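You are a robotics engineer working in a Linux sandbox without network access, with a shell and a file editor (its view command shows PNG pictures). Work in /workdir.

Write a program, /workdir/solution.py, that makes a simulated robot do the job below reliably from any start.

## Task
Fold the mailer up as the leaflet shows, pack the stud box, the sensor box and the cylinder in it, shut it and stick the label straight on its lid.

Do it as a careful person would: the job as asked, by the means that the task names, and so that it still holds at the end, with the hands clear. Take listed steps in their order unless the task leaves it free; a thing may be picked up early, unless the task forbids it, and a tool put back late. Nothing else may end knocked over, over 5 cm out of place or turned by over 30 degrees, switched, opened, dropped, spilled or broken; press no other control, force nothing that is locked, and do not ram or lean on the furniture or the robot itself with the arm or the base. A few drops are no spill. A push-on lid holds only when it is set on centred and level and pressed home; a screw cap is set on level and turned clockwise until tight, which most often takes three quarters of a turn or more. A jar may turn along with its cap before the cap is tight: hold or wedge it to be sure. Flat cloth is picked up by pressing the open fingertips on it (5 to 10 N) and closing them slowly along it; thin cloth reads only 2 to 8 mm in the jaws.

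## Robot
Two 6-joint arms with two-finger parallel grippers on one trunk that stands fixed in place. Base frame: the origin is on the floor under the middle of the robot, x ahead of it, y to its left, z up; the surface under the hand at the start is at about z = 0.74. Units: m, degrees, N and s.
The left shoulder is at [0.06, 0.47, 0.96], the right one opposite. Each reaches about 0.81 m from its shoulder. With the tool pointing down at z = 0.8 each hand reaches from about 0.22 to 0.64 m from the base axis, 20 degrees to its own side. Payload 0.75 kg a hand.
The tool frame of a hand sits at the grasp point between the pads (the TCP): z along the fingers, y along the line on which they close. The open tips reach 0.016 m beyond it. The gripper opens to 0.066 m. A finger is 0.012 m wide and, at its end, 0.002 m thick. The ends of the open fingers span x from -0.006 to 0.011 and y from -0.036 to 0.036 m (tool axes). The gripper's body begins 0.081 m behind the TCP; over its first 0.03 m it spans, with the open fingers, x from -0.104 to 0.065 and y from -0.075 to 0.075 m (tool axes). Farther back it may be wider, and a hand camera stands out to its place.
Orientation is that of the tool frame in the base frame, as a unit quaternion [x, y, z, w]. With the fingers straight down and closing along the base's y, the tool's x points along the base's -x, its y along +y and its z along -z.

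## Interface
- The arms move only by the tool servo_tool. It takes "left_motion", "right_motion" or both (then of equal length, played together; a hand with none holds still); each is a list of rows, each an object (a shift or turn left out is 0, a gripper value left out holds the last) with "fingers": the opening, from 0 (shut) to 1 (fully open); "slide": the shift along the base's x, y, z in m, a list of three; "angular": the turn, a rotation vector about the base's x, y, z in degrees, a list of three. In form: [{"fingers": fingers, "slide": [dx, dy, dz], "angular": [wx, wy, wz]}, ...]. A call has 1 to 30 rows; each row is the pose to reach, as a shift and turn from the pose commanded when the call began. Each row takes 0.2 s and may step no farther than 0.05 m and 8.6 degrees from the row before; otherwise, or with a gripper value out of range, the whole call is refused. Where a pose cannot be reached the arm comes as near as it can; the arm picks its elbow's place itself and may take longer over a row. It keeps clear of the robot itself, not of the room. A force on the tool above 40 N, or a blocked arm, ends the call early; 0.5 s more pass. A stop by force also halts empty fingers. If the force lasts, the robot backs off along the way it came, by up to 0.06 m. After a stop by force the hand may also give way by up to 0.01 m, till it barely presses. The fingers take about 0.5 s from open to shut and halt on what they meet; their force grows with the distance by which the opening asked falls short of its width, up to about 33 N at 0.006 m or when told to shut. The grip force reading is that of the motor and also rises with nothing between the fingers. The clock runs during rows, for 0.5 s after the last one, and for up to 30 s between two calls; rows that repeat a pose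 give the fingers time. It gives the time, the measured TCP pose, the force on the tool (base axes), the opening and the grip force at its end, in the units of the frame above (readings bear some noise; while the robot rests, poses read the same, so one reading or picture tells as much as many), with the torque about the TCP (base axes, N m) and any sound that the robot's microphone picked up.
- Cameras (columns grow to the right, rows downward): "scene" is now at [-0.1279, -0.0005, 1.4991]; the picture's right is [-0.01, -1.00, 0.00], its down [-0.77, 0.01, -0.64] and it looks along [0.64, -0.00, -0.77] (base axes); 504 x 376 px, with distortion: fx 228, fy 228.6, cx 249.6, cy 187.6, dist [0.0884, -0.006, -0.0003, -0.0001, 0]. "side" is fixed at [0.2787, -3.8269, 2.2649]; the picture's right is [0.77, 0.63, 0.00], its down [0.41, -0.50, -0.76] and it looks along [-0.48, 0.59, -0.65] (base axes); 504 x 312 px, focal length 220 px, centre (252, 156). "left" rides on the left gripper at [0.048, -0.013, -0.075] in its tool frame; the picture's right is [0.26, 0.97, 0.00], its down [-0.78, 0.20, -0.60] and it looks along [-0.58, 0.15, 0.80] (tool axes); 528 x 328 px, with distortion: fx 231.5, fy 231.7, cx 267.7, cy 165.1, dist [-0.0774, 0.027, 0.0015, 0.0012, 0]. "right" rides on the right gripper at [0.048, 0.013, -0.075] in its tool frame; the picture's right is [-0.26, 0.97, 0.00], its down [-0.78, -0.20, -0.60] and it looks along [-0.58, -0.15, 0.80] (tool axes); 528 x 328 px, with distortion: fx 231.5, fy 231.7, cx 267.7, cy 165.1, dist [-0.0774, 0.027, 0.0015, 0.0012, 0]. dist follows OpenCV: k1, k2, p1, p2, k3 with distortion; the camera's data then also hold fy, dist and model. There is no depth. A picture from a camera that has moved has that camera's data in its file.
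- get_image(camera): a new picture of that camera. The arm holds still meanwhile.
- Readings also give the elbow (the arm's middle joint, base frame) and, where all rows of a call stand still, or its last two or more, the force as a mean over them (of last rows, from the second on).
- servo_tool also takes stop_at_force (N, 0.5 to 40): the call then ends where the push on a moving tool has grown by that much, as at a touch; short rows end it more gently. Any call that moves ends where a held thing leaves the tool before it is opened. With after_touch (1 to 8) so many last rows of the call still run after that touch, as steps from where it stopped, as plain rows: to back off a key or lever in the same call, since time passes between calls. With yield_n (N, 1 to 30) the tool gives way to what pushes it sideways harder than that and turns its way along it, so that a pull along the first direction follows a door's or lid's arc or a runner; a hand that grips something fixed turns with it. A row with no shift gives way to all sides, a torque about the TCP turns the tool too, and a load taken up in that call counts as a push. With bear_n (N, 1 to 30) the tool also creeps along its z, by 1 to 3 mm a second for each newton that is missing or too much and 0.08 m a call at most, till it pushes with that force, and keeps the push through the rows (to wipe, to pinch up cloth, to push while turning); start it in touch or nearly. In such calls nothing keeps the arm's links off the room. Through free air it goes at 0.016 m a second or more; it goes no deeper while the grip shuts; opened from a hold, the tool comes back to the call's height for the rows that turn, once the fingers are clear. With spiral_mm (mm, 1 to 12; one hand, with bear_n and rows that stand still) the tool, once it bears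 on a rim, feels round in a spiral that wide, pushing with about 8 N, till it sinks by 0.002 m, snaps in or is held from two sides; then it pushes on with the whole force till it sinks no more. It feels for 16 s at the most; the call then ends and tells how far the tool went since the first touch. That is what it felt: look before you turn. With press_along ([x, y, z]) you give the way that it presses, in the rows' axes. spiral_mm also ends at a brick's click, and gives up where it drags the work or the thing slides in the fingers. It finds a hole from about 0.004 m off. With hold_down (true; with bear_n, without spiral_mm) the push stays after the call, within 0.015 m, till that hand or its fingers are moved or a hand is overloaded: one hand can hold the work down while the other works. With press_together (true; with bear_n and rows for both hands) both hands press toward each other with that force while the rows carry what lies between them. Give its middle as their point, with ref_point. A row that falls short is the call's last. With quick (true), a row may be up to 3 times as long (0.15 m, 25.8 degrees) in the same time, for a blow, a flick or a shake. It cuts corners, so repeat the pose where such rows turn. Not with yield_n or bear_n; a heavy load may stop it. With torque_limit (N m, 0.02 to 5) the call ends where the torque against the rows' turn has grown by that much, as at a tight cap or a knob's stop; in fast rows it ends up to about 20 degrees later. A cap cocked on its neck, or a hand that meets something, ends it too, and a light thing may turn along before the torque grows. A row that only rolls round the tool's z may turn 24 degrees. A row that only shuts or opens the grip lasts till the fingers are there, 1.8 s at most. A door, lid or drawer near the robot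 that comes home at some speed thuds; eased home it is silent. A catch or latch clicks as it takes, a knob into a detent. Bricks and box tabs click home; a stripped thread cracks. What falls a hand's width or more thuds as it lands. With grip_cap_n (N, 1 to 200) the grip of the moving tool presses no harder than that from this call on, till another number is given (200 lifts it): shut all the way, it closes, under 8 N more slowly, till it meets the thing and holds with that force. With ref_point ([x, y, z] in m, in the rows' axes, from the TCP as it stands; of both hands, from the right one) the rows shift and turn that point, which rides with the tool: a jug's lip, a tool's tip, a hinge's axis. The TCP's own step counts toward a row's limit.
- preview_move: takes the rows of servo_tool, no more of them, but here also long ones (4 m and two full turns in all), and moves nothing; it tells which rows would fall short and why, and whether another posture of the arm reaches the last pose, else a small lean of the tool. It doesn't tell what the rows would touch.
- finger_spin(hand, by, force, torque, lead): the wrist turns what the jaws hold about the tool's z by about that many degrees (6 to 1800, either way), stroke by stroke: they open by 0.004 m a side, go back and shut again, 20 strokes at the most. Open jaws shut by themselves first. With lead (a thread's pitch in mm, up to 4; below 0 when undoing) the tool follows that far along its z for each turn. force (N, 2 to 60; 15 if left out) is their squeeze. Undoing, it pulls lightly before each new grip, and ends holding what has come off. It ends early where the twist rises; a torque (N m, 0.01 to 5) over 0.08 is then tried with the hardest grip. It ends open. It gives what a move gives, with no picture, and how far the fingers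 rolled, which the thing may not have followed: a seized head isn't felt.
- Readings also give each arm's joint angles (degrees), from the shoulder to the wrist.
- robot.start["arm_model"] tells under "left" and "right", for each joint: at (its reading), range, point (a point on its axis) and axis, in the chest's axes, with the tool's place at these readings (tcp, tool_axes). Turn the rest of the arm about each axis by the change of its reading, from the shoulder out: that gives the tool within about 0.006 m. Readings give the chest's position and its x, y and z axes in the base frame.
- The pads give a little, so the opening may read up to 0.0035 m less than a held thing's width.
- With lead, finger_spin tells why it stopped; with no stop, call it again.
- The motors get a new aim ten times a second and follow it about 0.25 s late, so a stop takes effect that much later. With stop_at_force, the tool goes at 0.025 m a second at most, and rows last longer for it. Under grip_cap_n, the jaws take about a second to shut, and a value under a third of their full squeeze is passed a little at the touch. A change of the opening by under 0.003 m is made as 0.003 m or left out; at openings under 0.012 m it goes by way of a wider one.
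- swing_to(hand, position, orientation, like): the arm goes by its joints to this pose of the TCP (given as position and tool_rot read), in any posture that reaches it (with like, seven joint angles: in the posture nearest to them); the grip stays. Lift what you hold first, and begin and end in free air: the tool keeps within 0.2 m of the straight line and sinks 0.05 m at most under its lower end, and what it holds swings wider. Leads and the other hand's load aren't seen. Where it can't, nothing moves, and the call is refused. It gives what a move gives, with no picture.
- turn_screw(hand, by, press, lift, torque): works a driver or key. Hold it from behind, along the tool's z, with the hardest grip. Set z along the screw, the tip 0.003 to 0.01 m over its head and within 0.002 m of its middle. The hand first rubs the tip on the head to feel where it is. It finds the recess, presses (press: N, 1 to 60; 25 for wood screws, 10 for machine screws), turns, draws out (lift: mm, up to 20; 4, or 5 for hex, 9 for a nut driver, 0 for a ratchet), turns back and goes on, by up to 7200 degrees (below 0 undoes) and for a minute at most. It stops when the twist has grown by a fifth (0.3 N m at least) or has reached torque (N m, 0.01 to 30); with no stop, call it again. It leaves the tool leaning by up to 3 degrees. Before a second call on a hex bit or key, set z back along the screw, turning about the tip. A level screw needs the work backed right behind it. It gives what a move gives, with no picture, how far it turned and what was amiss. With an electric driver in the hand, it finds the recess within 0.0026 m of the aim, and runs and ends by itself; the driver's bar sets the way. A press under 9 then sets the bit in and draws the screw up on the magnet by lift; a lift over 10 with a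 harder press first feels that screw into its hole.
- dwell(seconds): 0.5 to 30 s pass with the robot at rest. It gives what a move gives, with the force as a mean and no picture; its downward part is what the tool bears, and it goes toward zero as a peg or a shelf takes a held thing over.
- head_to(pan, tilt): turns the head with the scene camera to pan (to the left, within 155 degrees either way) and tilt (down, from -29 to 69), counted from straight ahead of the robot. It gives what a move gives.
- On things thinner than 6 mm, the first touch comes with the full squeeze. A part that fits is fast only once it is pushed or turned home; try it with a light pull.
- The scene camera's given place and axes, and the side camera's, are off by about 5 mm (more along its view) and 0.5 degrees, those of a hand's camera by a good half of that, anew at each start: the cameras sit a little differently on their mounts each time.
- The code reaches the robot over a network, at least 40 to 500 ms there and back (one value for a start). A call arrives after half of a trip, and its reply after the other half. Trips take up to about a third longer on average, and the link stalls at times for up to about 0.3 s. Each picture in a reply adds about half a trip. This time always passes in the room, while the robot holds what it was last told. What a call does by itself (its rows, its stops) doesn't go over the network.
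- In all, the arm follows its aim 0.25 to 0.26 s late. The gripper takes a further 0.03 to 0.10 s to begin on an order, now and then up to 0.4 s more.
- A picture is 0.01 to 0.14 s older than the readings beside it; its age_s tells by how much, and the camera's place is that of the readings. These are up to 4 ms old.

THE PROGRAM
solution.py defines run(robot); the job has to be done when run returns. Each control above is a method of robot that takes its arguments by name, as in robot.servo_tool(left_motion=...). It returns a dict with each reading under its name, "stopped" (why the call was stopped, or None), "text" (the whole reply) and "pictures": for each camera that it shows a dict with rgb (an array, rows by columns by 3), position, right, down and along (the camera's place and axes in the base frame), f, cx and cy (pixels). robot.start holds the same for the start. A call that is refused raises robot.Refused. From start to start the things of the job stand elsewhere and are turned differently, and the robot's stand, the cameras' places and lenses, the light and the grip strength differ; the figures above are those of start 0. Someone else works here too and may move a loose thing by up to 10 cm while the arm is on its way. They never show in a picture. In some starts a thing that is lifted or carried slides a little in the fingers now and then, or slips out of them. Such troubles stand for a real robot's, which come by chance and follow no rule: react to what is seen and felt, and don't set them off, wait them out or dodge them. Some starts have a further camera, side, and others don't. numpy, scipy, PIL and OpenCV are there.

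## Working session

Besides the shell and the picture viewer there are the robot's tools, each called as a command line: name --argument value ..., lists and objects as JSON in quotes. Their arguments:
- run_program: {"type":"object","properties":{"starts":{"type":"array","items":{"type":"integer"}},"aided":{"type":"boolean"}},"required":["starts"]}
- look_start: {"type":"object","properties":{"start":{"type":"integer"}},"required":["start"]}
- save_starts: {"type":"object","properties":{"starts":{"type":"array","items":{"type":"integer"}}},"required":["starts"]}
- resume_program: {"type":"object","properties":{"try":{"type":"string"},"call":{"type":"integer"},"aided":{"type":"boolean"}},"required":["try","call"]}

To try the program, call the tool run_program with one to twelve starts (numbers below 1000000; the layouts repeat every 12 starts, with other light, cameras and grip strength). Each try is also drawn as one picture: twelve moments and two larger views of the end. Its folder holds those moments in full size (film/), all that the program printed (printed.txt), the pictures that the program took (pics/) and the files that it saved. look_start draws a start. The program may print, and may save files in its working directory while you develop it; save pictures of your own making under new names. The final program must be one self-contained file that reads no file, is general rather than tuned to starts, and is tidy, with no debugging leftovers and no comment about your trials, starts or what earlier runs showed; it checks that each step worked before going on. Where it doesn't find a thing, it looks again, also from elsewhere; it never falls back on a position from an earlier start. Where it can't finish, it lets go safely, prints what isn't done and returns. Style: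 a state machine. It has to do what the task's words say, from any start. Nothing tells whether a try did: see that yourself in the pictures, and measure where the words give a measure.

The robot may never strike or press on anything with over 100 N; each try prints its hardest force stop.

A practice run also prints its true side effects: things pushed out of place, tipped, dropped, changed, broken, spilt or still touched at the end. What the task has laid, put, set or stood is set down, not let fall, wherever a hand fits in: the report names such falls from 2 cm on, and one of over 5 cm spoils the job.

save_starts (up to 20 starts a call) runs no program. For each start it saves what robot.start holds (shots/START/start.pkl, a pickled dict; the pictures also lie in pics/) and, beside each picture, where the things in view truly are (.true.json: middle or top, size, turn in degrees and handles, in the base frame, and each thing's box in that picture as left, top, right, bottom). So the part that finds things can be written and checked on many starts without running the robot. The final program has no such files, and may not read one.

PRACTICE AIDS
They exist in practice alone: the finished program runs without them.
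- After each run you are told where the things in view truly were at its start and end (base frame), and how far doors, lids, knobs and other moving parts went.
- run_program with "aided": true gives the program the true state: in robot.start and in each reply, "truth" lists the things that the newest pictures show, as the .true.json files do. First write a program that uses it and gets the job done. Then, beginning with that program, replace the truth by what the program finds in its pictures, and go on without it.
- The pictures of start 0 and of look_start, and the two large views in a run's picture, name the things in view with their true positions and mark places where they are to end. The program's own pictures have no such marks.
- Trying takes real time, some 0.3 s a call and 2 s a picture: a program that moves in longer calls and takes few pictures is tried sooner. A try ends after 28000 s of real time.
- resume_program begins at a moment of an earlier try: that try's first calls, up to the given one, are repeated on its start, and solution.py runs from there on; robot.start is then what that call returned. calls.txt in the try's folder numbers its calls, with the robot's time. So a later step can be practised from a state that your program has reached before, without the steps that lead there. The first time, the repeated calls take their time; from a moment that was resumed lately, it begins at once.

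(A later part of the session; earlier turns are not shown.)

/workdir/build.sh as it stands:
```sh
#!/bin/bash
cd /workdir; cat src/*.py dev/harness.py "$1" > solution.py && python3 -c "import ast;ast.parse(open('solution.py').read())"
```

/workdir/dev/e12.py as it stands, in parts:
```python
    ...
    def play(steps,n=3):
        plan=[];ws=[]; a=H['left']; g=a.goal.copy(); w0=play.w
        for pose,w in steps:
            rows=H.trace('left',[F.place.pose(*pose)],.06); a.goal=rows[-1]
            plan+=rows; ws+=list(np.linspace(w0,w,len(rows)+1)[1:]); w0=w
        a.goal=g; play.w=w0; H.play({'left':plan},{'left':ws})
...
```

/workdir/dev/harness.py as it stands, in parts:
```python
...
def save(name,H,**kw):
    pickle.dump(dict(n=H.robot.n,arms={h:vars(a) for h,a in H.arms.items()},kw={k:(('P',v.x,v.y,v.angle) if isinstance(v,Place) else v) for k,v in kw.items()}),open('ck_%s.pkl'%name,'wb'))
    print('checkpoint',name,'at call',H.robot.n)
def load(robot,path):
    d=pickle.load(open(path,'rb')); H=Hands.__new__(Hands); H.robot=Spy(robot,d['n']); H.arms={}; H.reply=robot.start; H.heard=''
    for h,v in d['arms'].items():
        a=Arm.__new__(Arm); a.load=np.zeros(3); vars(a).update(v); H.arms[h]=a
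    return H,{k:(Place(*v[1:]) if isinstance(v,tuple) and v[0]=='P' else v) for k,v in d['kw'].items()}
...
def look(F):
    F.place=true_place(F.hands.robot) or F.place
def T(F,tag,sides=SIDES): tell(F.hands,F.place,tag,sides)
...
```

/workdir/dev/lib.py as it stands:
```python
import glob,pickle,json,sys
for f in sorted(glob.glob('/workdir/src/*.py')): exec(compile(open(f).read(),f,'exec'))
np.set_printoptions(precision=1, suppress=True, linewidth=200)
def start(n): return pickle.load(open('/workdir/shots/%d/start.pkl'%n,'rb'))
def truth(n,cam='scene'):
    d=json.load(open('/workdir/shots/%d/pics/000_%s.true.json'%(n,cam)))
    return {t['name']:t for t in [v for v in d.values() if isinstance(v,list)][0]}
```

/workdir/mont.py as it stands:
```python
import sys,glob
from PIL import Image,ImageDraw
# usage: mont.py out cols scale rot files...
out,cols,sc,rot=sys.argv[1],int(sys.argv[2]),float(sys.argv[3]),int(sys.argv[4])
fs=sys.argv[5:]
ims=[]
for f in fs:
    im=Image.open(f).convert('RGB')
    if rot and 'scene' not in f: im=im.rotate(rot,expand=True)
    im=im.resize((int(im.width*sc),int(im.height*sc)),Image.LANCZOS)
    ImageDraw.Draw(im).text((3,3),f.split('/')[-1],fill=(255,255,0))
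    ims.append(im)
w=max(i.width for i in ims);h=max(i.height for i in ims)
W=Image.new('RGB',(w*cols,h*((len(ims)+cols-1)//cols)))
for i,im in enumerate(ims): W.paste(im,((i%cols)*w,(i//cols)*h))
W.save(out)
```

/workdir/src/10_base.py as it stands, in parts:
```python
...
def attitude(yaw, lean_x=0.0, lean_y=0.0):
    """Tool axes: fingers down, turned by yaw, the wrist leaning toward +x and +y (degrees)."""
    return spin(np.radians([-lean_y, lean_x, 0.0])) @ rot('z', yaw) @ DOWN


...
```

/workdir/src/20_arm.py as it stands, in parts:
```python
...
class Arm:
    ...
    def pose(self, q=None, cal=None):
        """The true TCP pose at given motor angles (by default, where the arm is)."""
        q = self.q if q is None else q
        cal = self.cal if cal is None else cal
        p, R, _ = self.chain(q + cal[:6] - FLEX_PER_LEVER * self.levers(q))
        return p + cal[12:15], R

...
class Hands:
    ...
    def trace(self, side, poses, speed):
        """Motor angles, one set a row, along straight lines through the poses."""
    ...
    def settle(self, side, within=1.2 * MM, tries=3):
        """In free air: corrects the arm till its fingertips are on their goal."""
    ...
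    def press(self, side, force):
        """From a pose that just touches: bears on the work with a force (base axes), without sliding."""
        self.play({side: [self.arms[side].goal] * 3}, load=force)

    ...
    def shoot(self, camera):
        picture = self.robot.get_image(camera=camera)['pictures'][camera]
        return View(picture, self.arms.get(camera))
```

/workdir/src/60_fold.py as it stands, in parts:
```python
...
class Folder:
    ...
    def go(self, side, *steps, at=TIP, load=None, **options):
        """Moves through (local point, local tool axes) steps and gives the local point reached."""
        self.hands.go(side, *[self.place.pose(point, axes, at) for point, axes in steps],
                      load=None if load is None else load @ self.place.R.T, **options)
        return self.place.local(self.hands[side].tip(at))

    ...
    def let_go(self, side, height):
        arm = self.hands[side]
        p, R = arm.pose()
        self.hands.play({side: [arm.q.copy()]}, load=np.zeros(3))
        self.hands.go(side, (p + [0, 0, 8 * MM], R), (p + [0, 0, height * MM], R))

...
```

```bash
cd /workdir && for f in e5 e8 e9 e11 e12 e13; do echo "#### $f"; cat dev/$f.py; done; cat dev/clear.py; ls runs/045_start2 runs/045_start2/pics | tail -40
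```

```text
#### e5
def run(robot):
    H,d=load(robot,'/workdir/runs/018_start2/ck_dragged.pkl'); F=Folder(H,d['P'])
    A0=attitude(90,-12,-22); F.go('right',([-15,50,30],A0),fingers=.0); F.hold('right',-15,50,A0,.0); look(F)
    out=unit([163,58]); A=rot('z',30)@attitude(-90,9,12); edge=np.array([218.5,101])
    F.swing('left',np.r_[edge,50],A,.066,pad(A,out,.066))
    at=F.catch_edge('left',edge,out,A); T(F,'caught')
    def grasp(b,l,steep=65,tilt=0,x=203,y=86,lift=0):
        f={'back':b,'lid':l}; A=panel_frames(f)['lid'][0]@rot('z',-steep)@rot('x',tilt)@pointing([0,-1,0],[-1,0,0])
        return on_panel('lid',f,x,y,lift),A
    def arc(r,a): return (polar([119.5,95,1.5],[1,0],r,a),rot('y',-.2*a)@A)
    F.go('left',*[arc(82+max(b-30,0)*.15,b) for b in range(0,76,5)],at=at,speed=.08); T(F,'lifted',['left'])
    F.go('left',arc(130,75),at=at); T(F,'off',[]); look(F)
    if angles(H.robot)['lid']<15: return
    F.go('left',grasp(0,27,35,30,235,165,70),fingers=.066)
    F.go('left',grasp(0,27,35,30,230,150,10),grasp(0,27,35,30,205,105,10)); T(F,'fork',['left'])
    F.go('left',grasp(8,52,45,15,205,100,25),grasp(15,62,65,lift=15)); T(F,'in',['left']); H.grip('left',0); T(F,'pinch')
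    save('pinched',H,P=F.place)
    if H['left'].width<.001: return
    for b,l in ((40,40),(70,5),(100,-32),(125,-62),(145,-80),(165,-95),(130,-72),(95,-45)):
        if b==145:
            F.let_go('right',15); F.go('right',([-30,-90,70],A0)); T(F,'holder off')
        F.go('left',grasp(b,l),speed=.08); T(F,'crank %d %d'%(b,l))
    H.grip('left',.05); F.go('left',grasp(95,-45,x=220,y=170)); T(F,'free',[]); H.shoot('scene')
    save('back',H,P=F.place)
#### e8
def run(robot):
    H,d=load(robot,'/workdir/runs/027_start2/ck_pinched.pkl'); F=Folder(H,d['P']); A0=attitude(90,-12,-22); Z=np.zeros(3)
    def pin(phi,r,psi,steep=65):
        return polar([56.5,86,1.5],[1,0],r,phi),rot('y',-psi)@rot('z',-steep)@pointing([0,-1,0],[-1,0,0])
    def grasp(b,l,twist=0,x=204,y=86):
        return on_panel('lid',{'back':b,'lid':l},x,y),pin(0,0,b+l-twist)[1]
    F.go('left',*[pin(*a) for a in ((62,148,72),(66,155,55),(70,155,45),(74,151,40),(82,140,42))],speed=.08); T(F,'pin',['left'])
    F.go('left',grasp(110,-60,10),grasp(128,-68,5),grasp(138,-72,0),speed=.08); T(F,'crank')
    F.let_go('right',15); F.go('right',([-30,-110,70],A0)); T(F,'holder off'); look(F)
    for t in (0,30,60,120):
        F.go('left',grasp(138,-72),speed=.08)
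        F.go('left',grasp(148,-78),speed=.08,load=np.array([0,0,-10.]))
        for k in range(t//30): H.take(H.robot.dwell(seconds=30))
        T(F,'peak %d'%t,['left']); print(time.time()%10000)
        F.go('left',grasp(138,-72),speed=.08,load=Z); 
        F.go('left',grasp(120,-60),grasp(100,-48),speed=.08); H.grip('left',.04); F.go('left',grasp(92,-44)); T(F,'free',['left']); look(F)
        a=angles(H.robot)
        if 'B' in a and 'lid' in a: F.go('left',grasp(a['B'],a['lid']))
        H.grip('left',0)
#### e9
def run(robot):
    H,d=load(robot,'/workdir/runs/032_start2/ck_over.pkl'); F=Folder(H,d['P']); AH=attitude(66,4,-35); Z=np.zeros(3)
    H.press('right',F.place.R@[-4,0,-14]); look(F)
    y=-52; A=attitude(-96,-11,12); out=np.array([-1.,0]); w=.042; at=pad(A,out,w); C=[-56.5,y,1.5]
    F.catch_edge('left',[-119.5,y],out,A,w); T(F,'caught')
    bs=range(5,66,5)
    F.go('left',*[(polar(C,out,61,b),A) for b in bs],at=at,load=[polar(Z,out,-4-b*.02,b)+polar(Z,out,4+b*.02,b+90) for b in bs],speed=.08); T(F,'lifted')
    F.go('left',(polar(C,out,62,45),A),(polar(C,out,72,30),A),at=at,load=[Z,Z,Z]); T(F,'off',[]); look(F)
    def AP(b): return attitude(np.interp(b,[20,100],[-90,-70]),np.interp(b,[20,100],[-11,-32]),np.interp(b,[20,100],[12,15]))
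    def need(b): return polar(Z,out,(.0097*(b-max(0,.55*(b-14))))/.055,b+90)
    at=pad(A,out,.018)
    F.go('left',(polar(C,out,70,10),AP(20)),fingers=.018,at=at); 
    F.go('left',(polar(C,out,55,13),AP(20)),at=at); T(F,'under')
    for bs in ((20,30,40,50),(60,70,80),(90,100),(110,122)):
        F.go('left',*[(polar(C,out,55,b),AP(b)) for b in bs],speed=.08,at=at,load=[need(b) for b in bs]); T(F,'push %d'%bs[-1])
    H.shoot('scene')
    F.let_go('right',15); F.go('right',([9,-150,70],AH)); T(F,'holder off'); look(F)
    for bs in ((135,145),(155,),(165,)):
        F.go('left',*[(polar(C,out,55,b),AP(b)) for b in bs],speed=.08,at=at,load=[need(b) for b in bs]); T(F,'push %d'%bs[-1],['left'])
    H.shoot('scene')
    F.go('left',*[(polar(C,out,r,b),AP(b)) for r,b in ((55,150),(55,120),(58,90),(62,60),(85,60))],at=at,load=[Z,Z]); T(F,'free',[])
    save('front',H,P=F.place)
#### e11
def run(robot):
    H,d=load(robot,'/workdir/runs/037_start2/ck_front.pkl'); F=Folder(H,d['P']); Z=np.zeros(3); look(F)
    F.go('left',([-90,-20,130],attitude(-90,-10,15)),([0,200,130],attitude(-90,0,20)),fingers=0)
    F.go('right',([0,-140,40],attitude(90,0,-15)))
    F.drag('right',Place(.37,.03,0),-130); look(F); print(F.place)
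    AH=attitude(90,0,-28); F.go('right',([0,-72,30],AH),fingers=.044); F.hold('right',0,-72,AH,.044,10); look(F); T(F,'held')
    save('held',H,P=F.place)
    for end,s,w0,w1 in (('back',1,71,(78,84)),('front',-1,86,(76,82))):
        n='left %s ear'%end
        def pt(e,r=40,h=90):
            return on_panel(n,{end:np.interp(e,[-20,50,120],[w0,*w1]),n:e},s*h,95+r,-5),attitude(-90,np.interp(e,[0,60,150],[-12*(s<0),0,-8*s]),35)
        F.go('left',(pt(-30,90)[0]+[0,0,20],pt(-30)[1]),pt(-35)); T(F,'at ear',['left'])
        for es in ((-20,0,20,40,60),(75,90,105,120),(130,140,152)):
            F.go('left',*[pt(e) for e in es],speed=.08); T(F,'ear %d'%es[-1],['left'])
        H.take(H.robot.dwell(seconds=3))
        F.go('left',*[pt(e) for e in (130,110,90,70)],(pt(65)[0]+[0,40,25],pt(65)[1])); T(F,'free',[])
    H.shoot('scene'); save('ears',H,P=F.place)
    look(F); out=np.array([0,1.]); A=attitude(0,0,11); w=.042; at=pad(A,out,w); C=[0,165,1.5]
    F.go('left',([0,230,50],A),at=at,fingers=w)
    F.catch_edge('left',[0,230],out,A,w); T(F,'caught',['left'])
    for bs in (range(5,31,5),range(35,71,5)):
        F.go('left',*[(polar(C,out,63,b),A) for b in bs],at=at,load=[polar(Z,out,-3,b)+polar(Z,out,3,b+90) for b in bs],speed=.08); T(F,'lifted',['left'])
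    F.go('left',(polar(C,out,64,50),A),(polar(C,out,85,45),A),at=at,load=[Z,Z,Z]); T(F,'off',[]); look(F)
    save('lifted',H,P=F.place)
#### e12
def run(robot):
    H,d=load(robot,'/workdir/runs/043_start2/ck_wall.pkl'); F=Folder(H,d['P']); Z=np.zeros(3); look(F); out=np.array([0,1.])
    A=attitude(-90,-25,20)
    F.go('left',([-40,200,100],A),([-95,60,100],A),fingers=0); F.go('left',([-90,50,50],A)); T(F,'at',['left'])
    F.go('left',([-56,50,50],A),speed=.06); H.shoot('scene'); T(F,'nudged',['left']); F.go('left',([-85,50,55],A),speed=.06); H.shoot('scene'); T(F,'off',['left'])
    F.go('left',([-90,70,100],A),([-40,200,100],A))
    def inner(o,psi,d): return on_panel('left inner',{'left outer':o,'left top':min(psi*.7,90),'left inner':psi-min(psi*.7,90)},0,168.1+d,-2)
    def free(o,psi,d,w,lam):
        A=attitude(0,0,lam); return (inner(o,psi,d)+A[:,1]*w/2,A),w/1000
    def locked(psi,d):
        I=inner(90,psi,d); O=np.array([0,100.2,min(36,I[2])]); v=O-I
        return ((I+O)/2,attitude(0,0,np.degrees(np.arctan2(-v[2],v[1])))),np.linalg.norm(v)/1000
    def play(steps,n=3):
        plan=[];ws=[]; a=H['left']; g=a.goal.copy(); w0=play.w
        for pose,w in steps:
            rows=H.trace('left',[F.place.pose(*pose)],.06); a.goal=rows[-1]
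            plan+=rows; ws+=list(np.linspace(w0,w,len(rows)+1)[1:]); w0=w
        a.goal=g; play.w=w0; H.play({'left':plan},{'left':ws})
    play.w=0
    A=attitude(0,0,50)
    F.go('left',([0,245,60],A),([0,240,18],A),fingers=0); T(F,'low',['left'])
    for st in ([(0,60,28,0,50)],[(15,60,28,0,50),(30,60,28,0,52)],[(45,60,28,10,55),(60,60,28,35,55)],[(75,60,28,55,55),(88,62,28,60,55)]):
        play([free(*s) for s in st]); T(F,'%s'%(st[-1],),['left'])
    H.shoot('scene'); save('up',H,P=F.place)
    for st in ([(70,29),(80,30),(90,31)],[(105,32),(120,34)],[(135,36),(150,38)],[(160,38),(170,38)],[(180,38)]):
        play([locked(*s) for s in st]); T(F,'%s'%(st[-1],))
    H.grip('left',0); T(F,'pinch',['left']); H.shoot('scene')
    H.grip('left',.03); T(F,'open',['left'])
    save('rolled',H,P=F.place)
#### e13
def run(robot):
    H,d=load(robot,'/workdir/runs/044_start2/ck_rolled.pkl'); F=Folder(H,d['P']); Z=np.zeros(3); look(F); A=attitude(0,0,0)
    H.shoot('right'); H['left'].slack[:]=0
    F.go('left',([0,84,42],A),fingers=.04); T(F,'a',['left'])
    for z in (25,15):
        F.go('left',([0,82,z],A),speed=.05); H.settle('left'); T(F,'down',['left'])
        H.play({'left':H.trace('left',[F.place.pose([0,95,z],A)],.012)},{'left':np.linspace(.036,0,6)}); T(F,'pinch',['left']); print(H.reply['left_finger_force'])
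        H.shoot('right'); H.shoot('left')
        F.go('left',([0,82,z],A),fingers=.04); T(F,'open',['left'])
exec(open('/workdir/dev/lib.py').read())
def hand_parts(side,w):
    """convex parts as vertex lists, tool mm"""
    def bx(x,y,z): return np.array([[a,b,c] for a in x for b in y for c in z],float)
    P={}
    for s,n in((1,'f+'),(-1,'f-')):
        def sec(z,x,t): return [[a,s*(w/2+b),z] for a in x for b in(0,t)]
        P[n+'tip']=np.array(sec(16,(-1.8,8.4),1.5)+sec(0,(-7.5,11),7.5))
        P[n]=np.array(sec(0,(-7.5,11),7.5)+sec(-20,(-16,16),15)+sec(-50,(-30,27),27)+sec(-77,(-30,20),27))
    cy=-13*SIGN[side]
    P['rail']=bx((-30,20),(-75,75),(-77,-102)); P['cam']=bx((20,64),(cy-17,cy+17),(-72,-100))
    P['d405']=bx((-30,-110),(-25,25),(-95,-140)); P['body']=bx((-30,30),(-32,32),(-102,-215))
    return P
from scipy.spatial import ConvexHull
_c={}
def hand_geo(side,w):
    k=(side,round(w))
    if k not in _c:
        G={}
        for n,V in hand_parts(side,w).items():
            h=ConvexHull(V); E={tuple(sorted((s[i],s[(i+1)%3]))) for s in h.simplices for i in range(3)}
            pts=np.vstack([np.linspace(V[a],V[b],int(np.linalg.norm(V[a]-V[b])/5)+2) for a,b in E])
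            G[n]=(pts,h.equations,[(V[a],V[b]) for a,b in E])
        _c[k]=G
    return _c[k]
def hand_local(place,side,pose,w):
    p,R=pose; t=place.local(p); R=place.R.T@R
    return {n:(pts@R.T+t,np.c_[eq[:,:3]@R.T,eq[:,3]-(eq[:,:3]@R.T)@t],[(R@a+t,R@b+t) for a,b in E]) for n,(pts,eq,E) in hand_geo(side,w).items()}
def box_local(folds):
    G={}
    for n,(R,t) in panel_frames(folds).items():
        o=np.array(PANELS[n][3],float); V=np.vstack([np.c_[o,o[:,0]*0+z] for z in(0,3)])@R.T+t; m=(V[:len(o)]+V[len(o):])/2
        E=list(zip(m,np.roll(m,1,0)))
        G[n]=(np.vstack([np.linspace(a,b,int(np.linalg.norm(a-b)/4)+2) for a,b in E]),ConvexHull(V).equations,E)
    return G
def gap(a,b):
    f=lambda p,eq:(p@eq[:,:3].T+eq[:,3]).max(1).min()
    return min(f(a[0],b[1]),f(b[0],a[1]))
ARMS={s:Arm(start(2),s) for s in SIDES}
def check(tag,place,folds,hands,show=8,draw=None,skip=()):
    """hands: {side:(pose,width mm)}"""
    B=box_local(folds); G={s:hand_local(place,s,p,w) for s,(p,w) in hands.items()}; out=[]
    for s,g in G.items():
        a=ARMS[s]; q,ok=a.solve(*hands[s][0],a.natural(*hands[s][0]))
        out.append('%s%s q=%s'%(s[0].upper(),'' if ok else ' UNREACH',np.round(np.degrees(q)).astype(int).tolist()))
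        for n,part in g.items():
            W=place.world(part[0]); d=np.maximum(W[:,0]-.14,W[:,2]-.9).min()*1000
            if d<25: out.append('%s/DECK %.0f'%(n,d))
            if 'tip' not in n and part[0][:,2].min()<22 and n[0]!='f' or part[0][:,2].min()<-1: out.append('%s/table %.0f'%(n,part[0][:,2].min()))
            for m,pan in B.items():
                d=gap(part,pan)
                if d<show and not (n[0]=='f' and any((s[0]+':'+m).startswith(k) for k in skip)): out.append('%s/%s %.0f'%(n,m.replace('left ','L').replace('right ','R'),d))
    if len(G)==2:
        d=min((gap(a,b),n,m) for n,a in G['left'].items() for m,b in G['right'].items()); out.append('HANDS %.0f %s-%s'%d)
    print(tag,'|',', '.join(out))
    if draw is not None:
        im=np.full((330,1260,3),255,np.uint8)
        for k,(f,o) in enumerate(((lambda p:(-p[1],-p[0]),(240,190)),(lambda p:(-p[1],-p[2]),(700,310)),(lambda p:(p[0],-p[2]),(1080,310)))):
            for g,c in [(B,(0,110,190))]+[(g,(200,0,0) if s=='left' else (0,150,0)) for s,g in G.items()]:
                for part in g.values():
                    for a,b in part[2]: cv2.line(im,tuple((np.array(f(a))*.8+o).astype(int)),tuple((np.array(f(b))*.8+o).astype(int)),c,1)
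        cv2.putText(im,tag,(5,15),0,.5,(0,0,0)); draw.append(im)
def margin(place,folds,hands,skip=()):
    """smallest clearance (mm) and what it is"""
    B=box_local(folds); G={s:hand_local(place,s,p,w) for s,(p,w) in hands.items()}; out=[]
    for s,g in G.items():
        a=ARMS[s]; q,ok=a.solve(*hands[s][0],a.natural(*hands[s][0])); d=np.degrees(q)
        if not ok: return (-50,s+' unreach')
        out+=[(abs(d[4])-5,s+' pitch'),(d[2]-20,s+' elbow'),((172-abs(d[5]))*2,s+' roll')]
        for n,part in g.items():
            W=place.world(part[0]); out.append((np.maximum(W[:,0]-.155,W[:,2]-.92).min()*1000,s+n+'/deck'))
            if n[0]!='f': out.append((part[0][:,2].min()-15,s+n+'/table'))
            lo,hi=part[0].min(0)-30,part[0].max(0)+30
            for m,pan in B.items():
                if n[0]=='f' and any((s[0]+':'+m).startswith(k) for k in skip): continue
                if (pan[0].min(0)<hi).all() and (pan[0].max(0)>lo).all(): out.append((gap(part,pan),s+n+'/'+m))
    if len(G)==2:
        for n,a in G['left'].items():
            for m,b in G['right'].items():
                if (a[0].min(0)-45<b[0].max(0)).all() and (a[0].max(0)+45>b[0].min(0)).all(): out.append((gap(a,b)-8,'HANDS '+n+'-'+m))
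    return min(out)
def search(f,x0,step,n=150,seed=0):
    rng=np.random.default_rng(seed); x=np.array(x0,float); best=f(x)
    for i in range(n):
        y=np.round(x+rng.normal(size=len(x))*step*(rng.random(len(x))<.5)*(1 if i<n/2 else .5)); v=f(y)
        if v[0]>best[0]: x,best=y,v
    return x,best
runs/045_start2:
calls.txt
film
film.png
log.npy
pics
printed.txt
solution.py

runs/045_start2/pics:
236_right.json
236_right.png
243_right.json
243_right.png
244_left.json
244_left.png
250_right.json
250_right.png
251_left.json
251_left.png
```

```bash
cd /workdir && cat runs/045_start2/printed.txt; tail -20 runs/045_start2/calls.txt; python3 mont.py pics/m.png 2 1.3 180 runs/045_start2/pics/236_right.png runs/045_start2/pics/243_right.png runs/045_start2/pics/250_right.png runs/045_start2/pics/251_left.png; ls runs/045_start2/film
```

```text
188 a m(1,1,4,a-1,t1) B=90 Lbe=89 Lfe=89 Li=52 Lo=86 Lt=81 Rbe=-5 | l(1,84,43)e(1,-0,1)f(-6,5,1)w40
192 down m(1,2,4,a-1,t1) B=90 Lbe=89 Lfe=89 Li=58 Lo=88 Lt=87 Rbe=-6 | l(1,82,26)e(0,-0,-0)f(-1,1,-2)w40
193 pinch m(4,-1,4,a-1,t2) B=90 Lbe=90 Lfe=90 Li=110 Lo=90 Lt=70 Rbe=-6 | l(4,94,30)e(4,-1,5)f(5,-6,2)w8
22.5
196 open m(3,1,4,a-1,t2) B=90 Lbe=89 Lfe=89 Li=78 Lo=87 Lt=68 Rbe=-6 | l(1,81,27)e(1,-1,2)f(-5,5,1)w40
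198 down m(2,1,5,a-1,t2) B=90 Lbe=89 Lfe=89 Li=81 Lo=88 Lt=71 Rbe=-6 | l(1,82,15)e(0,0,0)f(2,-2,0)w40
199 pinch m(1,1,5,a0,t1) B=90 Lbe=90 Lfe=90 Li=110 Lo=90 Lt=70 Rbe=-6 | l(-1,95,14)e(-1,-0,-1)f(4,-4,-1)w8
25.1
202 open m(1,1,5,a0,t2) B=90 Lbe=90 Lfe=90 Li=109 Lo=90 Lt=70 Rbe=-6 | l(-2,83,14)e(-2,1,-1)f(-4,5,0)w40
183 375.2 s servo_tool
184 377.0 s servo_tool
185 377.5 s get_image
186 379.9 s servo_tool
187 380.4 s get_image
188 382.6 s servo_tool
189 384.3 s servo_tool
190 385.8 s servo_tool
191 387.2 s servo_tool
192 388.7 s servo_tool
193 391.1 s servo_tool
194 391.6 s get_image
195 392.4 s get_image
196 394.1 s servo_tool
197 395.5 s servo_tool
198 396.9 s servo_tool
199 399.4 s servo_tool
200 399.9 s get_image
201 400.6 s get_image
202 402.3 s servo_tool
00_332s.png
01_332s.png
02_355s.png
03_355s.png
04_355s.png
05_374s.png
06_374s.png
07_394s.png
08_394s.png
09_394s.png
10_403s.png
11_403s.png
```

View /workdir/pics/m.png

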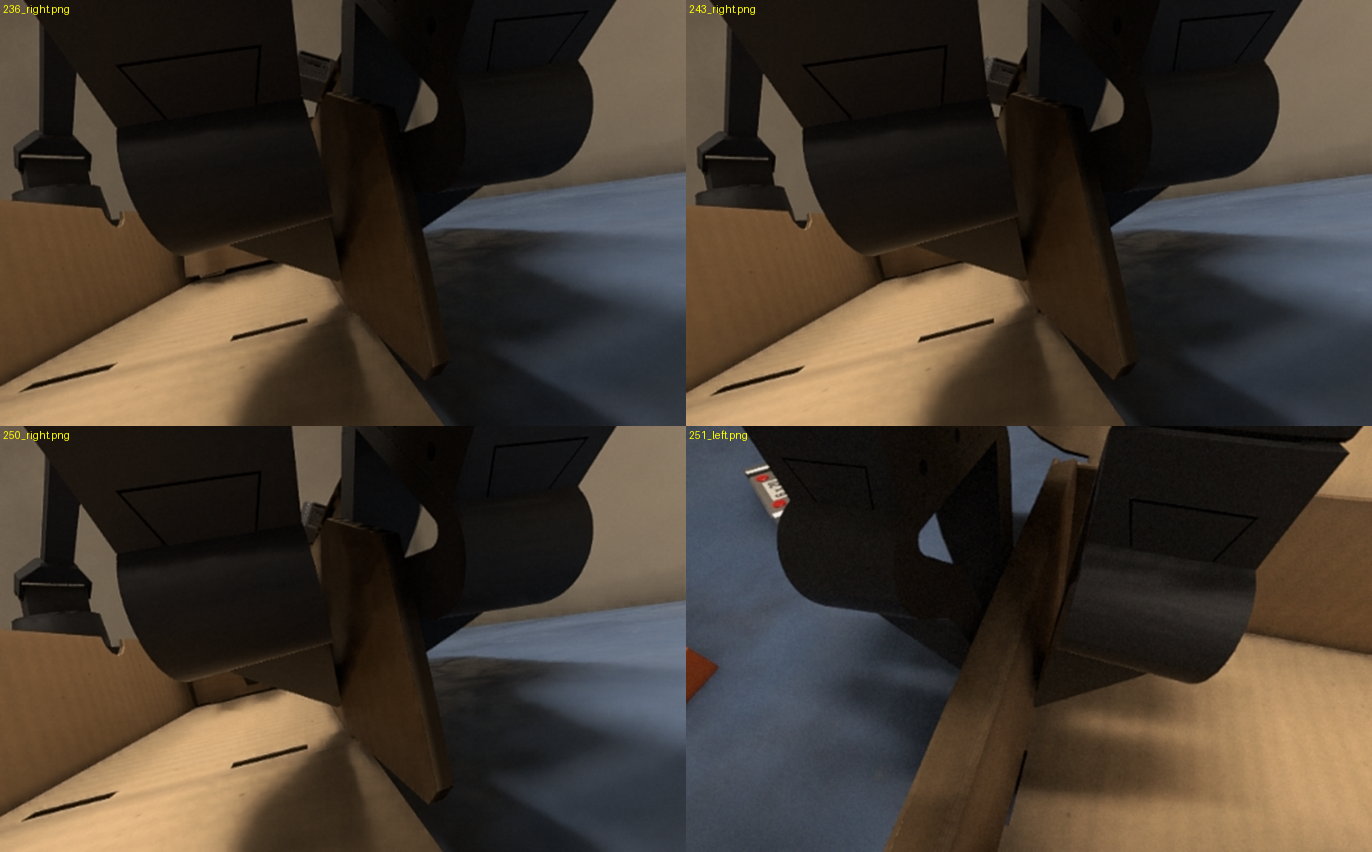

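```bash
cd /workdir
cat > dev/e14.py <<'E'
def run(robot):
    H,d=load(robot,'/workdir/runs/044_start2/ck_rolled.pkl'); F=Folder(H,d['P']); Z=np.zeros(3); look(F); A=attitude(0,0,0)
    H['left'].slack[:]=0
    F.go('left',([0,84,42],A),fingers=.04); T(F,'a',['left'])
    for z in (14,):
        F.go('left',([0,82,z],A),speed=.05); H.settle('left'); T(F,'down',['left'])
        H.play({'left':H.trace('left',[F.place.pose([0,95,z],A)],.012)},{'left':np.linspace(.036,0,6)}); T(F,'pinch',['left']); print(H.reply['text'][-600:]); print([k for k in H.reply if not k.startswith(('left','right'))])
        F.go('left',([0,94,z],A),fingers=.03); T(F,'open',['left'])
    F.go('left',([0,94,80],A)); A=attitude(0,0,0); F.go('left',([0,94,80],A),fingers=0); look(F); H.settle('left'); H.shoot('left')
    F.go('left',([0,94,66],A),speed=.03); T(F,'touch',['left'])
    for f in (5,10,18):
        H.press('left',np.array([0,0,-f])); T(F,'press %d'%f,['left'])
    F.let_go('left',30); T(F,'off',['left']); H.shoot('right'); H.shoot('left')
    print(H.heard)
    for t in H.robot.truth: print(t)
    save('leftside',H,P=F.place)
E
./build.sh dev/e14.py
```

```text
(no output)
```

resume_program --try "044_start2" --call 186 --aided true

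```text
start 2: the program ran to its end; ended at 408 s after 18 calls; force stops 0; side effects: spares box back is still touched; spares box right back ear is still touched; picture: runs/046_start2/film.png
truly, at the start (base frame, m): mailer middle [0.291, 0.009, 0.741], turned -95.0 degrees; stud box middle [0.233, 0.347, 0.749], turned -79.0 degrees; mailer inside top [0.295, 0.008, 0.743], turned -95.0 degrees; sensor box middle [0.373, 0.317, 0.748], turned -90.0 degrees; cylinder middle [0.52, 0.319, 0.748], turned 50.0 degrees; label middle [0.449, -0.286, 0.815], turned -99.0 degrees; mailer back wall middle [0.379, 0.0, 0.741], turned to -0.0 degrees (shut 90.0, open 0.0); mailer right outer wall middle [0.279, -0.121, 0.741], turned to -0.0 degrees (shut 90.0, open 0.0); mailer front wall middle [0.204, 0.017, 0.741], turned to 0.0 degrees (shut 90.0, open 0.0); mailer right back ear middle [0.366, -0.119, 0.741], turned to 0.0 degrees (shut 90.0, open 0.0); mailer right wall top middle [0.276, -0.155, 0.741], turned to 0.0 degrees (shut 90.0, open 0.0); mailer right inner wall middle [0.272, -0.189, 0.741], turned to 0.0 degrees (shut 90.0, open 0.0); mailer left outer wall middle [0.303, 0.138, 0.741], turned to -0.0 degrees (shut 90.0, open 0.0); mailer lid middle [0.465, -0.008, 0.741], turned to -0.0 degrees (shut 90.0, open 0.0); mailer left back ear middle [0.389, 0.12, 0.741], turned to 0.0 degrees (shut 90.0, open 0.0); mailer left front ear middle [0.216, 0.136, 0.741], turned to -0.0 degrees (shut 90.0, open 0.0)
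truly, at the end (base frame, m): mailer middle [0.392, 0.037, 0.745], turned -96.0 degrees; stud box middle [0.233, 0.347, 0.749], turned -79.0 degrees; mailer inside top [0.396, 0.036, 0.746], turned -96.0 degrees; sensor box middle [0.373, 0.316, 0.748], turned -90.0 degrees; cylinder middle [0.52, 0.319, 0.748], turned 50.0 degrees; label middle [0.449, -0.286, 0.815], turned -99.0 degrees; mailer right back ear middle [0.438, -0.087, 0.779], turned to -6.1 degrees (shut 90.0, open 0.0); mailer left wall top middle [0.401, 0.133, 0.806], turned to 69.7 degrees (shut 90.0, open 0.0); mailer right outer wall middle [0.379, -0.093, 0.749], turned to -0.0 degrees (shut 90.0, open 0.0); mailer left inner wall middle [0.401, 0.128, 0.776], turned to 108.2 degrees (shut 90.0, open 0.0); mailer left outer wall middle [0.401, 0.136, 0.773], turned to 89.8 degrees (shut 90.0, open 0.0); mailer right lid wing middle [0.477, -0.079, 0.849], turned to 1.4 degrees (shut 90.0, open 0.0); mailer left front ear middle [0.367, 0.136, 0.774], turned to 89.5 degrees (shut 90.0, open 0.0); mailer left lid wing middle [0.499, 0.14, 0.841], turned to -0.4 degrees (shut 90.0, open 0.0); mailer right wall top middle [0.375, -0.127, 0.75], turned to 0.2 degrees (shut 90.0, open 0.0); mailer back wall middle [0.447, 0.032, 0.777], turned to 90.7 degrees (shut 90.0, open 0.0)
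truly, parts that move: mailer back wall turns from 90 (shut) to 0 (open) degrees: -0 at the start, -0 to 90.7 on the way, 90.7 at the end; mailer right outer wall turns from 90 (shut) to 0 (open) degrees: -0 at the start, -0 to -0 on the way, -0 at the end; mailer front wall turns from 90 (shut) to 0 (open) degrees: 0 at the start, 0 to 85.9 on the way, 85.9 at the end; mailer right back ear turns from 90 (shut) to 0 (open) degrees: 0 at the start, -6.1 to 0 on the way, -6.1 at the end; mailer right wall top turns from 90 (shut) to 0 (open) degrees: 0 at the start, 0 to 0.2 on the way, 0.2 at the end; mailer right inner wall turns from 90 (shut) to 0 (open) degrees: 0 at the start, -0.1 to 0 on the way, -0.1 at the end; mailer left outer wall turns from 90 (shut) to 0 (open) degrees: -0 at the start, -0 to 90.1 on the way, 89.8 at the end; mailer lid turns from 90 (shut) to 0 (open) degrees: -0 at the start, -0 to -0 on the way, -0 at the end
6], 'size': [0.152, 0.086], 'yaw': -96.0}
{'name': 'sensor box', 'centre': [0.373, 0.316, 0.748], 'size': [0.095, 0.04, 0.016], 'yaw': -90.0, 'tilt': 0, 'foot_top_z': [0.74, 0.756]}
{'name': 'cylinder', 'centre': [0.52, 0.319, 0.748], 'size': [0.08, 0.032, 0.016], 'yaw': 50.0, 'tilt': 0, 'foot_top_z': [0.74, 0.756]}
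{'name': 'label', 'centre': [0.449, -0.286, 0.815], 'size': [0.1, 0.076, 0.0], 'yaw': -99.0, 'tilt': 0, 'foot_top_z': [0.815, 0.816]}
{'name': 'mailer right back ear', 'centre': [0.438, -0.087, 0.779], 'handles': [[0.438, -0.107, 0.776]], 'moves': 'turns', 'axis': [0.01, -0.03, -1.0], 'pivot': [0.438, -0.062, 0.78], 'now': -6.1, 'shut_open': [90.0, 0.0]}
{'name': 'mailer left wall top', 'centre': [0.401, 0.133, 0.806], 'moves': 'turns', 'axis': [1.0, -0.1, 0.0], 'pivot': [0.401, 0.137, 0.805], 'now': 69.7, 'shut_open': [90.0, 0.0]}
{'name': 'mailer right outer wall', 'centre': [0.379, -0.093, 0.749], 'moves': 'turns', 'axis': [-1.0, 0.1, 0.0], 'pivot': [0.382, -0.061, 0.748], 'now': -0.0, 'shut_open': [90.0, 0.0]}
{'name': 'mailer left inner wall', 'centre': [0.401, 0.128, 0.776], 'handles': [[0.401, 0.126, 0.753]], 'moves': 'turns', 'axis': [1.0, -0.1, 0.0], 'pivot': [0.401, 0.13, 0.807], 'now': 108.2, 'shut_open': [90.0, 0.0]}
{'name': 'mailer left outer wall', 'centre': [0.401, 0.135, 0.773], 'moves': 'turns', 'axis': [1.0, -0.1, 0.0], 'pivot': [0.401, 0.134, 0.742], 'now': 89.8, 'shut_open': [90.0, 0.0]}
{'name': 'mailer right lid wing', 'centre': [0.477, -0.079, 0.849], 'handles': [[0.483, -0.103, 0.858]], 'moves': 'turns', 'axis': [-0.74, 0.05, -0.67], 'pivot': [0.478, -0.056, 0.846], 'now': 1.4, 'shut_open': [90.0, 0.0]}
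{'name': 'mailer left front ear', 'centre': [0.368, 0.136, 0.774], 'handles': [[0.387, 0.134, 0.771]], 'moves': 'turns', 'axis': [0.07, -0.04, -1.0], 'pivot': [0.342, 0.138, 0.774], 'now': 89.5, 'shut_open': [90.0, 0.0]}
{'name': 'mailer left lid wing', 'centre': [0.499, 0.14, 0.841], 'handles': [[0.51, 0.162, 0.848]], 'moves': 'turns', 'axis': [0.74, -0.05, 0.67], 'pivot': [0.495, 0.117, 0.841], 'now': -0.4, 'shut_open': [90.0, 0.0]}
{'name': 'mailer right wall top', 'centre': [0.375, -0.127, 0.75], 'moves': 'turns', 'axis': [-1.0, 0.1, 0.0], 'pivot': [0.376, -0.124, 0.75], 'now': 0.2, 'shut_open': [90.0, 0.0]}
{'name': 'mailer back wall', 'centre': [0.447, 0.032, 0.777], 'moves': 'turns', 'axis': [-0.1, -0.99, 0.03], 'pivot': [0.448, 0.031, 0.745], 'now': 90.7, 'shut_open': [90.0, 0.0]}
checkpoint leftside at call 204
```

```bash
cd /workdir && head -c 3500 runs/046_start2/printed.txt; ls runs/046_start2/pics; python3 mont.py pics/m.png 2 1.3 180 runs/046_start2/pics/*.png
```

```text
187 a m(1,1,4,a-1,t1) B=90 Lfe=89 Li=52 Lo=87 Lt=81 Rbe=-6 | l(0,83,43)e(1,-1,1)f(-5,5,1)w40
189 down m(1,1,4,a-1,t1) B=90 F=86 Lfe=89 Li=61 Lo=89 Lt=91 Rbe=-6 | l(0,82,13)e(-0,0,0)f(1,-2,3)w40
190 pinch m(2,0,4,a0,t1) B=91 F=86 Lfe=90 Li=110 Lo=90 Lt=70 Rbe=-6 | l(0,94,15)e(0,-1,1)f(5,-6,0)w8
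t angles: [45.8, 40.7, 0.0, 86.0, -2.1, 52.4, 40.4]
left_elbow: [0.228, 0.297, 1.149]
right_position: [0.447, -0.069, 0.7782]
right_tool_rot: [-0.578, 0.671, 0.312, 0.344]
right_contact_force: [0.7, -0.2, -2.0]
right_ft_torque: [-0.18, -0.03, -0.01]
right_grip_width: 0.0021
right_finger_force: 32.7
right_joint angles: [33.0, 45.1, 0.0, 97.5, 96.8, 39.4, -131.4]
right_elbow: [0.2727, -0.3312, 1.1299]
left joints allow a turn about the tool's z of: [210.0, -130.0]
chest position: [0.0001, 0.0001, 0.9601]
chest axes: [[1.0, 0.0, 0.0], [0.0, 1.0, 0.0], [0.0, 0.0, 1.0]]
head pan, tilt: [-0.1, 62.2]
['stopped', 'text', 'time_s', 'chest position', 'chest axes', 'head pan, tilt', 'truth', 'pictures']
191 open m(1,0,4,a0,t1) B=91 F=86 Lfe=90 Li=109 Lo=90 Lt=70 Rbe=-6 | l(2,94,15)e(2,-0,1)f(-4,3,0)w30
197 touch m(1,1,5,a0,t2) B=90 Li=109 Lo=90 Lt=70 Rbe=-6 | l(3,95,69)e(3,1,3)f(-3,2,4)w0
198 press 5 m(1,1,5,a-1,t2) B=90 Li=108 Lo=90 Lt=70 Rbe=-6 | l(3,95,67)e(3,1,2)f(-2,1,8)w0
199 press 10 m(1,1,5,a-1,t2) B=91 Li=108 Lo=90 Lt=70 Rbe=-6 | l(3,95,67)e(3,1,1)f(-4,4,14)w0
200 press 18 m(1,1,5,a-1,t2) B=91 Li=108 Lo=90 Lt=70 Rbe=-6 | l(3,96,67)e(3,1,1)f(-4,3,19)w0
202 off m(2,1,5,a-1,t2) B=91 Li=108 Lo=90 Lt=70 Rbe=-6 | l(5,98,93)e(2,3,-4)f(-1,1,-3)w0

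{'name': 'mailer', 'centre': [0.392, 0.037, 0.745], 'size': [0.196, 0.113, 0.003], 'yaw': -96.0, 'tilt': 2, 'foot_top_z': [0.74, 0.75]}
{'name': 'stud box', 'centre': [0.233, 0.347, 0.749], 'size': [0.085, 0.05, 0.018], 'yaw': -79.0, 'tilt': 0, 'foot_top_z': [0.74, 0.758]}
{'name': 'mailer inside', 'top': [0.396, 0.036, 0.746], 'size': [0.152, 0.086], 'yaw': -96.0}
{'name': 'sensor box', 'centre': [0.373, 0.316, 0.748], 'size': [0.095, 0.04, 0.016], 'yaw': -90.0, 'tilt': 0, 'foot_top_z': [0.74, 0.756]}
{'name': 'cylinder', 'centre': [0.52, 0.319, 0.748], 'size': [0.08, 0.032, 0.016], 'yaw': 50.0, 'tilt': 0, 'foot_top_z': [0.74, 0.756]}
{'name': 'label', 'centre': [0.449, -0.286, 0.815], 'size': [0.1, 0.076, 0.0], 'yaw': -99.0, 'tilt': 0, 'foot_top_z': [0.815, 0.816]}
{'name': 'mailer right back ear', 'centre': [0.438, -0.087, 0.779], 'handles': [[0.438, -0.107, 0.776]], 'moves': 'turns', 'axis': [0.01, -0.03, -1.0], 'pivot': [0.438, -0.062, 0.78], 'now': -6.1, 'shut_open': [90.0, 0.0]}
{'name': 'mailer left wall top', 'centre': [0.401, 0.133, 0.806], 'moves': 'turns', 'axis': [1.0, -0.1, 0.0], 'pivot': [0.401, 0.137, 0.805], 'now': 69.7, 'shut_open': [90.0, 0.0]}
{'name': 'mailer right outer wall', 'centre': [0.379, -0.093, 0.749], 'moves': 'turns', 'axis': [-1.0, 0.1, 0.0], 'pivot': [0.382, -0.061, 0.748], 'now': -0.0, 'shut_open': [90.0, 0.0]}
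{'name': 'mailer left inner wall', 'centre': [0.401, 0.128, 0.776], 'handles': [[0.401, 0.126, 0.753]], 'moves': 'turns', 'axis': [1.0, -0.1, 0.0], 'pivot': [0.401, 0.13, 0.807], 'now': 108.2, 'shut_open': [90.0, 0.0]}
{'name': 'mailer left outer wall', 'centre': [0.401, 0.135, 0.773], 'moves': 'turns', 'axis': [1.0, -0.1, 0.0], 'pivot': [0.401, 0.134, 0.742], 'now': 89.8, 'shut_open': [90.0, 0.0]}
{'name': 'mailer right lid wing', 'centre': [0.477, -0.079, 0.849], 'handles': [[0.483, -0.103, 0.858]], 'moves': 'turns', 'axis': [-0.74, 0.05, -0.67], 'pivot': [0.478, -0.056,246_left.json
246_left.png
254_right.json
254_right.png
255_left.json
255_left.png
```

View /workdir/pics/m.png

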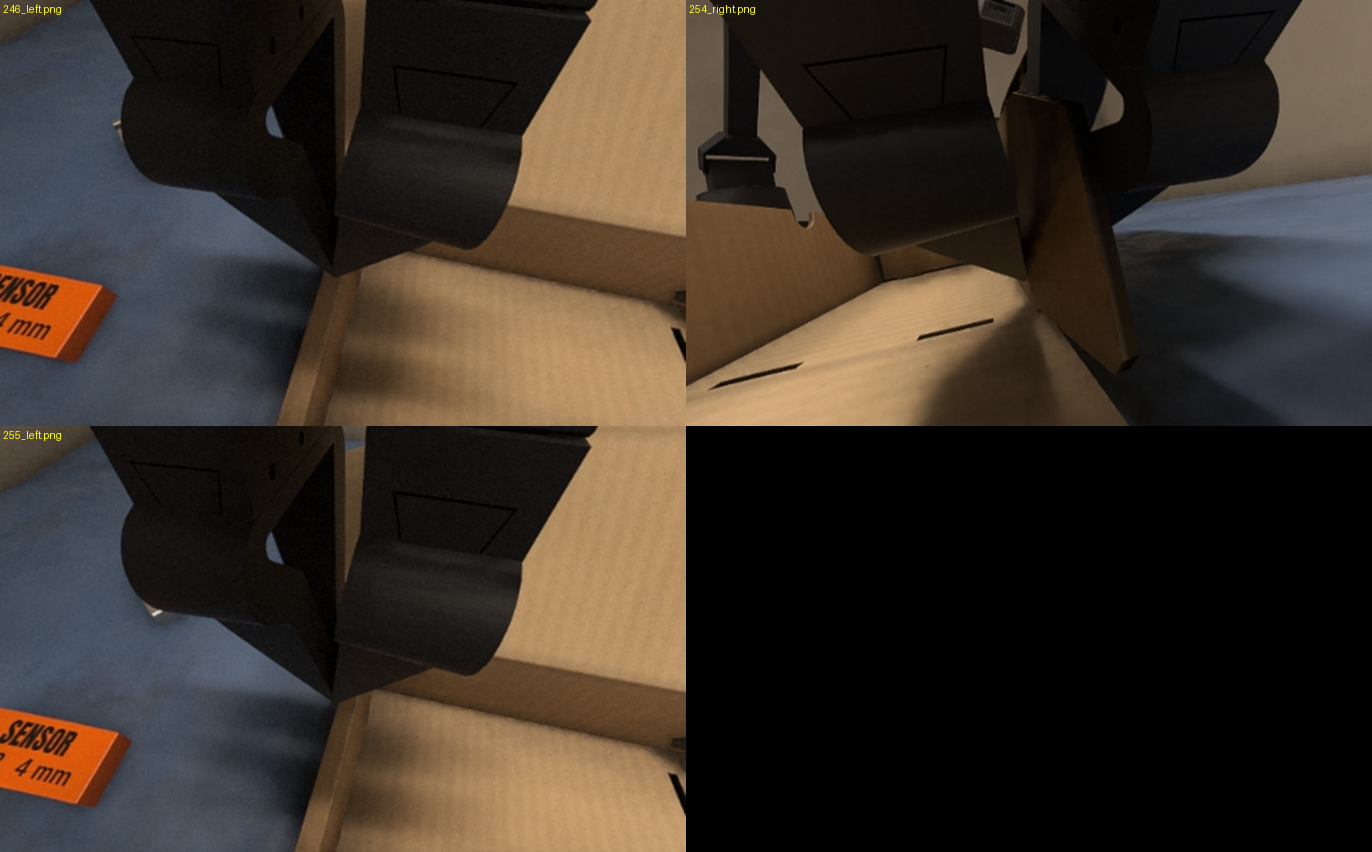

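```bash
cd /workdir && python3 -c "
from PIL import Image
import numpy as np
def crop(f,box,s):
    im=Image.open(f).rotate(180).crop(box); a=np.asarray(im.convert('RGB')).astype(float); a=255*(a/255)**0.6
    return Image.fromarray(a.astype('uint8')).resize((int(im.width*s),int(im.height*s)),Image.BICUBIC)
L=[crop('runs/045_start2/pics/236_right.png',(130,170,280,270),4.5),crop('runs/045_start2/pics/250_right.png',(130,170,280,270),4.5),crop('runs/045_start2/pics/250_right.png',(0,230,150,328),4.5),crop('runs/045_start2/pics/251_left.png',(180,228,330,328),4.5)]
W=Image.new('RGB',(1350,900))
for i,l in enumerate(L): W.paste(l,((i%2)*675,(i//2)*450))
W.save('pics/m.png')"
```

```text
(no output)
```

View /workdir/pics/m.png

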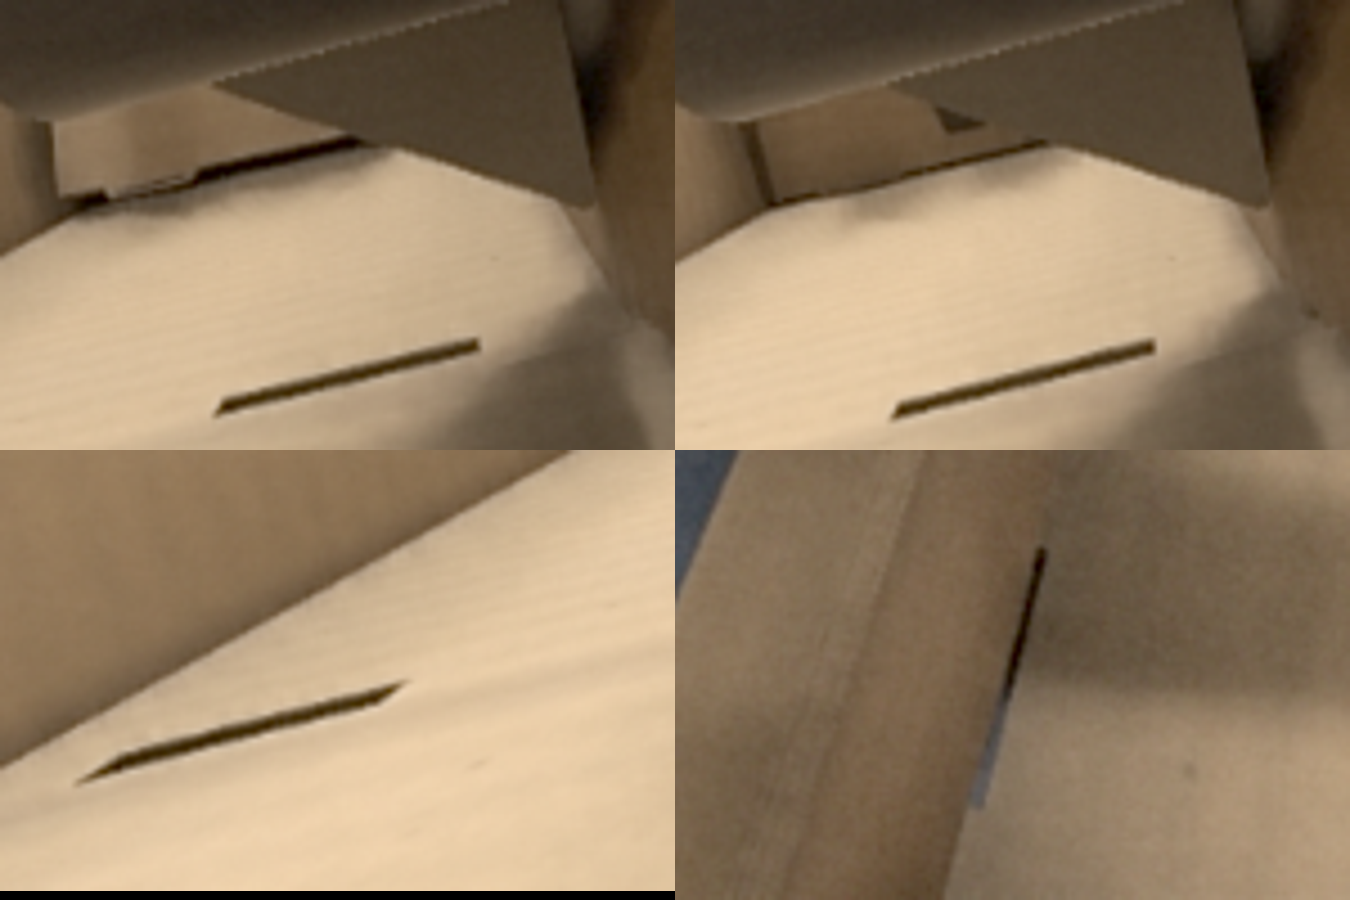

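```bash
cd /workdir && cat dev/lib.py; ls runs/006_start2 runs/006_start2/pics; cat runs/006_start2/pics/$(ls runs/006_start2/pics | grep json | sed -n 2p)
```

```text
import glob,pickle,json,sys
for f in sorted(glob.glob('/workdir/src/*.py')): exec(compile(open(f).read(),f,'exec'))
np.set_printoptions(precision=1, suppress=True, linewidth=200)
def start(n): return pickle.load(open('/workdir/shots/%d/start.pkl'%n,'rb'))
def truth(n,cam='scene'):
    d=json.load(open('/workdir/shots/%d/pics/000_%s.true.json'%(n,cam)))
    return {t['name']:t for t in [v for v in d.values() if isinstance(v,list)][0]}
runs/006_start2:
calls.txt
ck_cal.pkl
film
film.png
pics
printed.txt
solution.py

runs/006_start2/pics:
000_left.json
000_left.png
000_right.json
000_right.png
000_scene.json
000_scene.png
000_side.json
000_side.png
002_scene.json
002_scene.png
004_left.json
004_left.png
007_left.json
007_left.png
009_left.json
009_left.png
012_left.json
012_left.png
014_left.json
014_left.png
018_right.json
018_right.png
021_right.json
021_right.png
023_right.json
023_right.png
026_right.json
026_right.png
028_right.json
028_right.png
031_scene.json
031_scene.png
{"position": [0.24, -0.0135, 1.0233], "right": [0.2565, 0.9664, -0.0132], "down": [0.7803, -0.199, 0.5929], "along": [0.5704, -0.1623, -0.8052], "f": 231.5, "cx": 267.7, "cy": 165.1, "fy": 231.7, "dist": [-0.0774, 0.027, 0.0015, 0.0012, 0], "model": "radial", "age_s": 0.044}
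```

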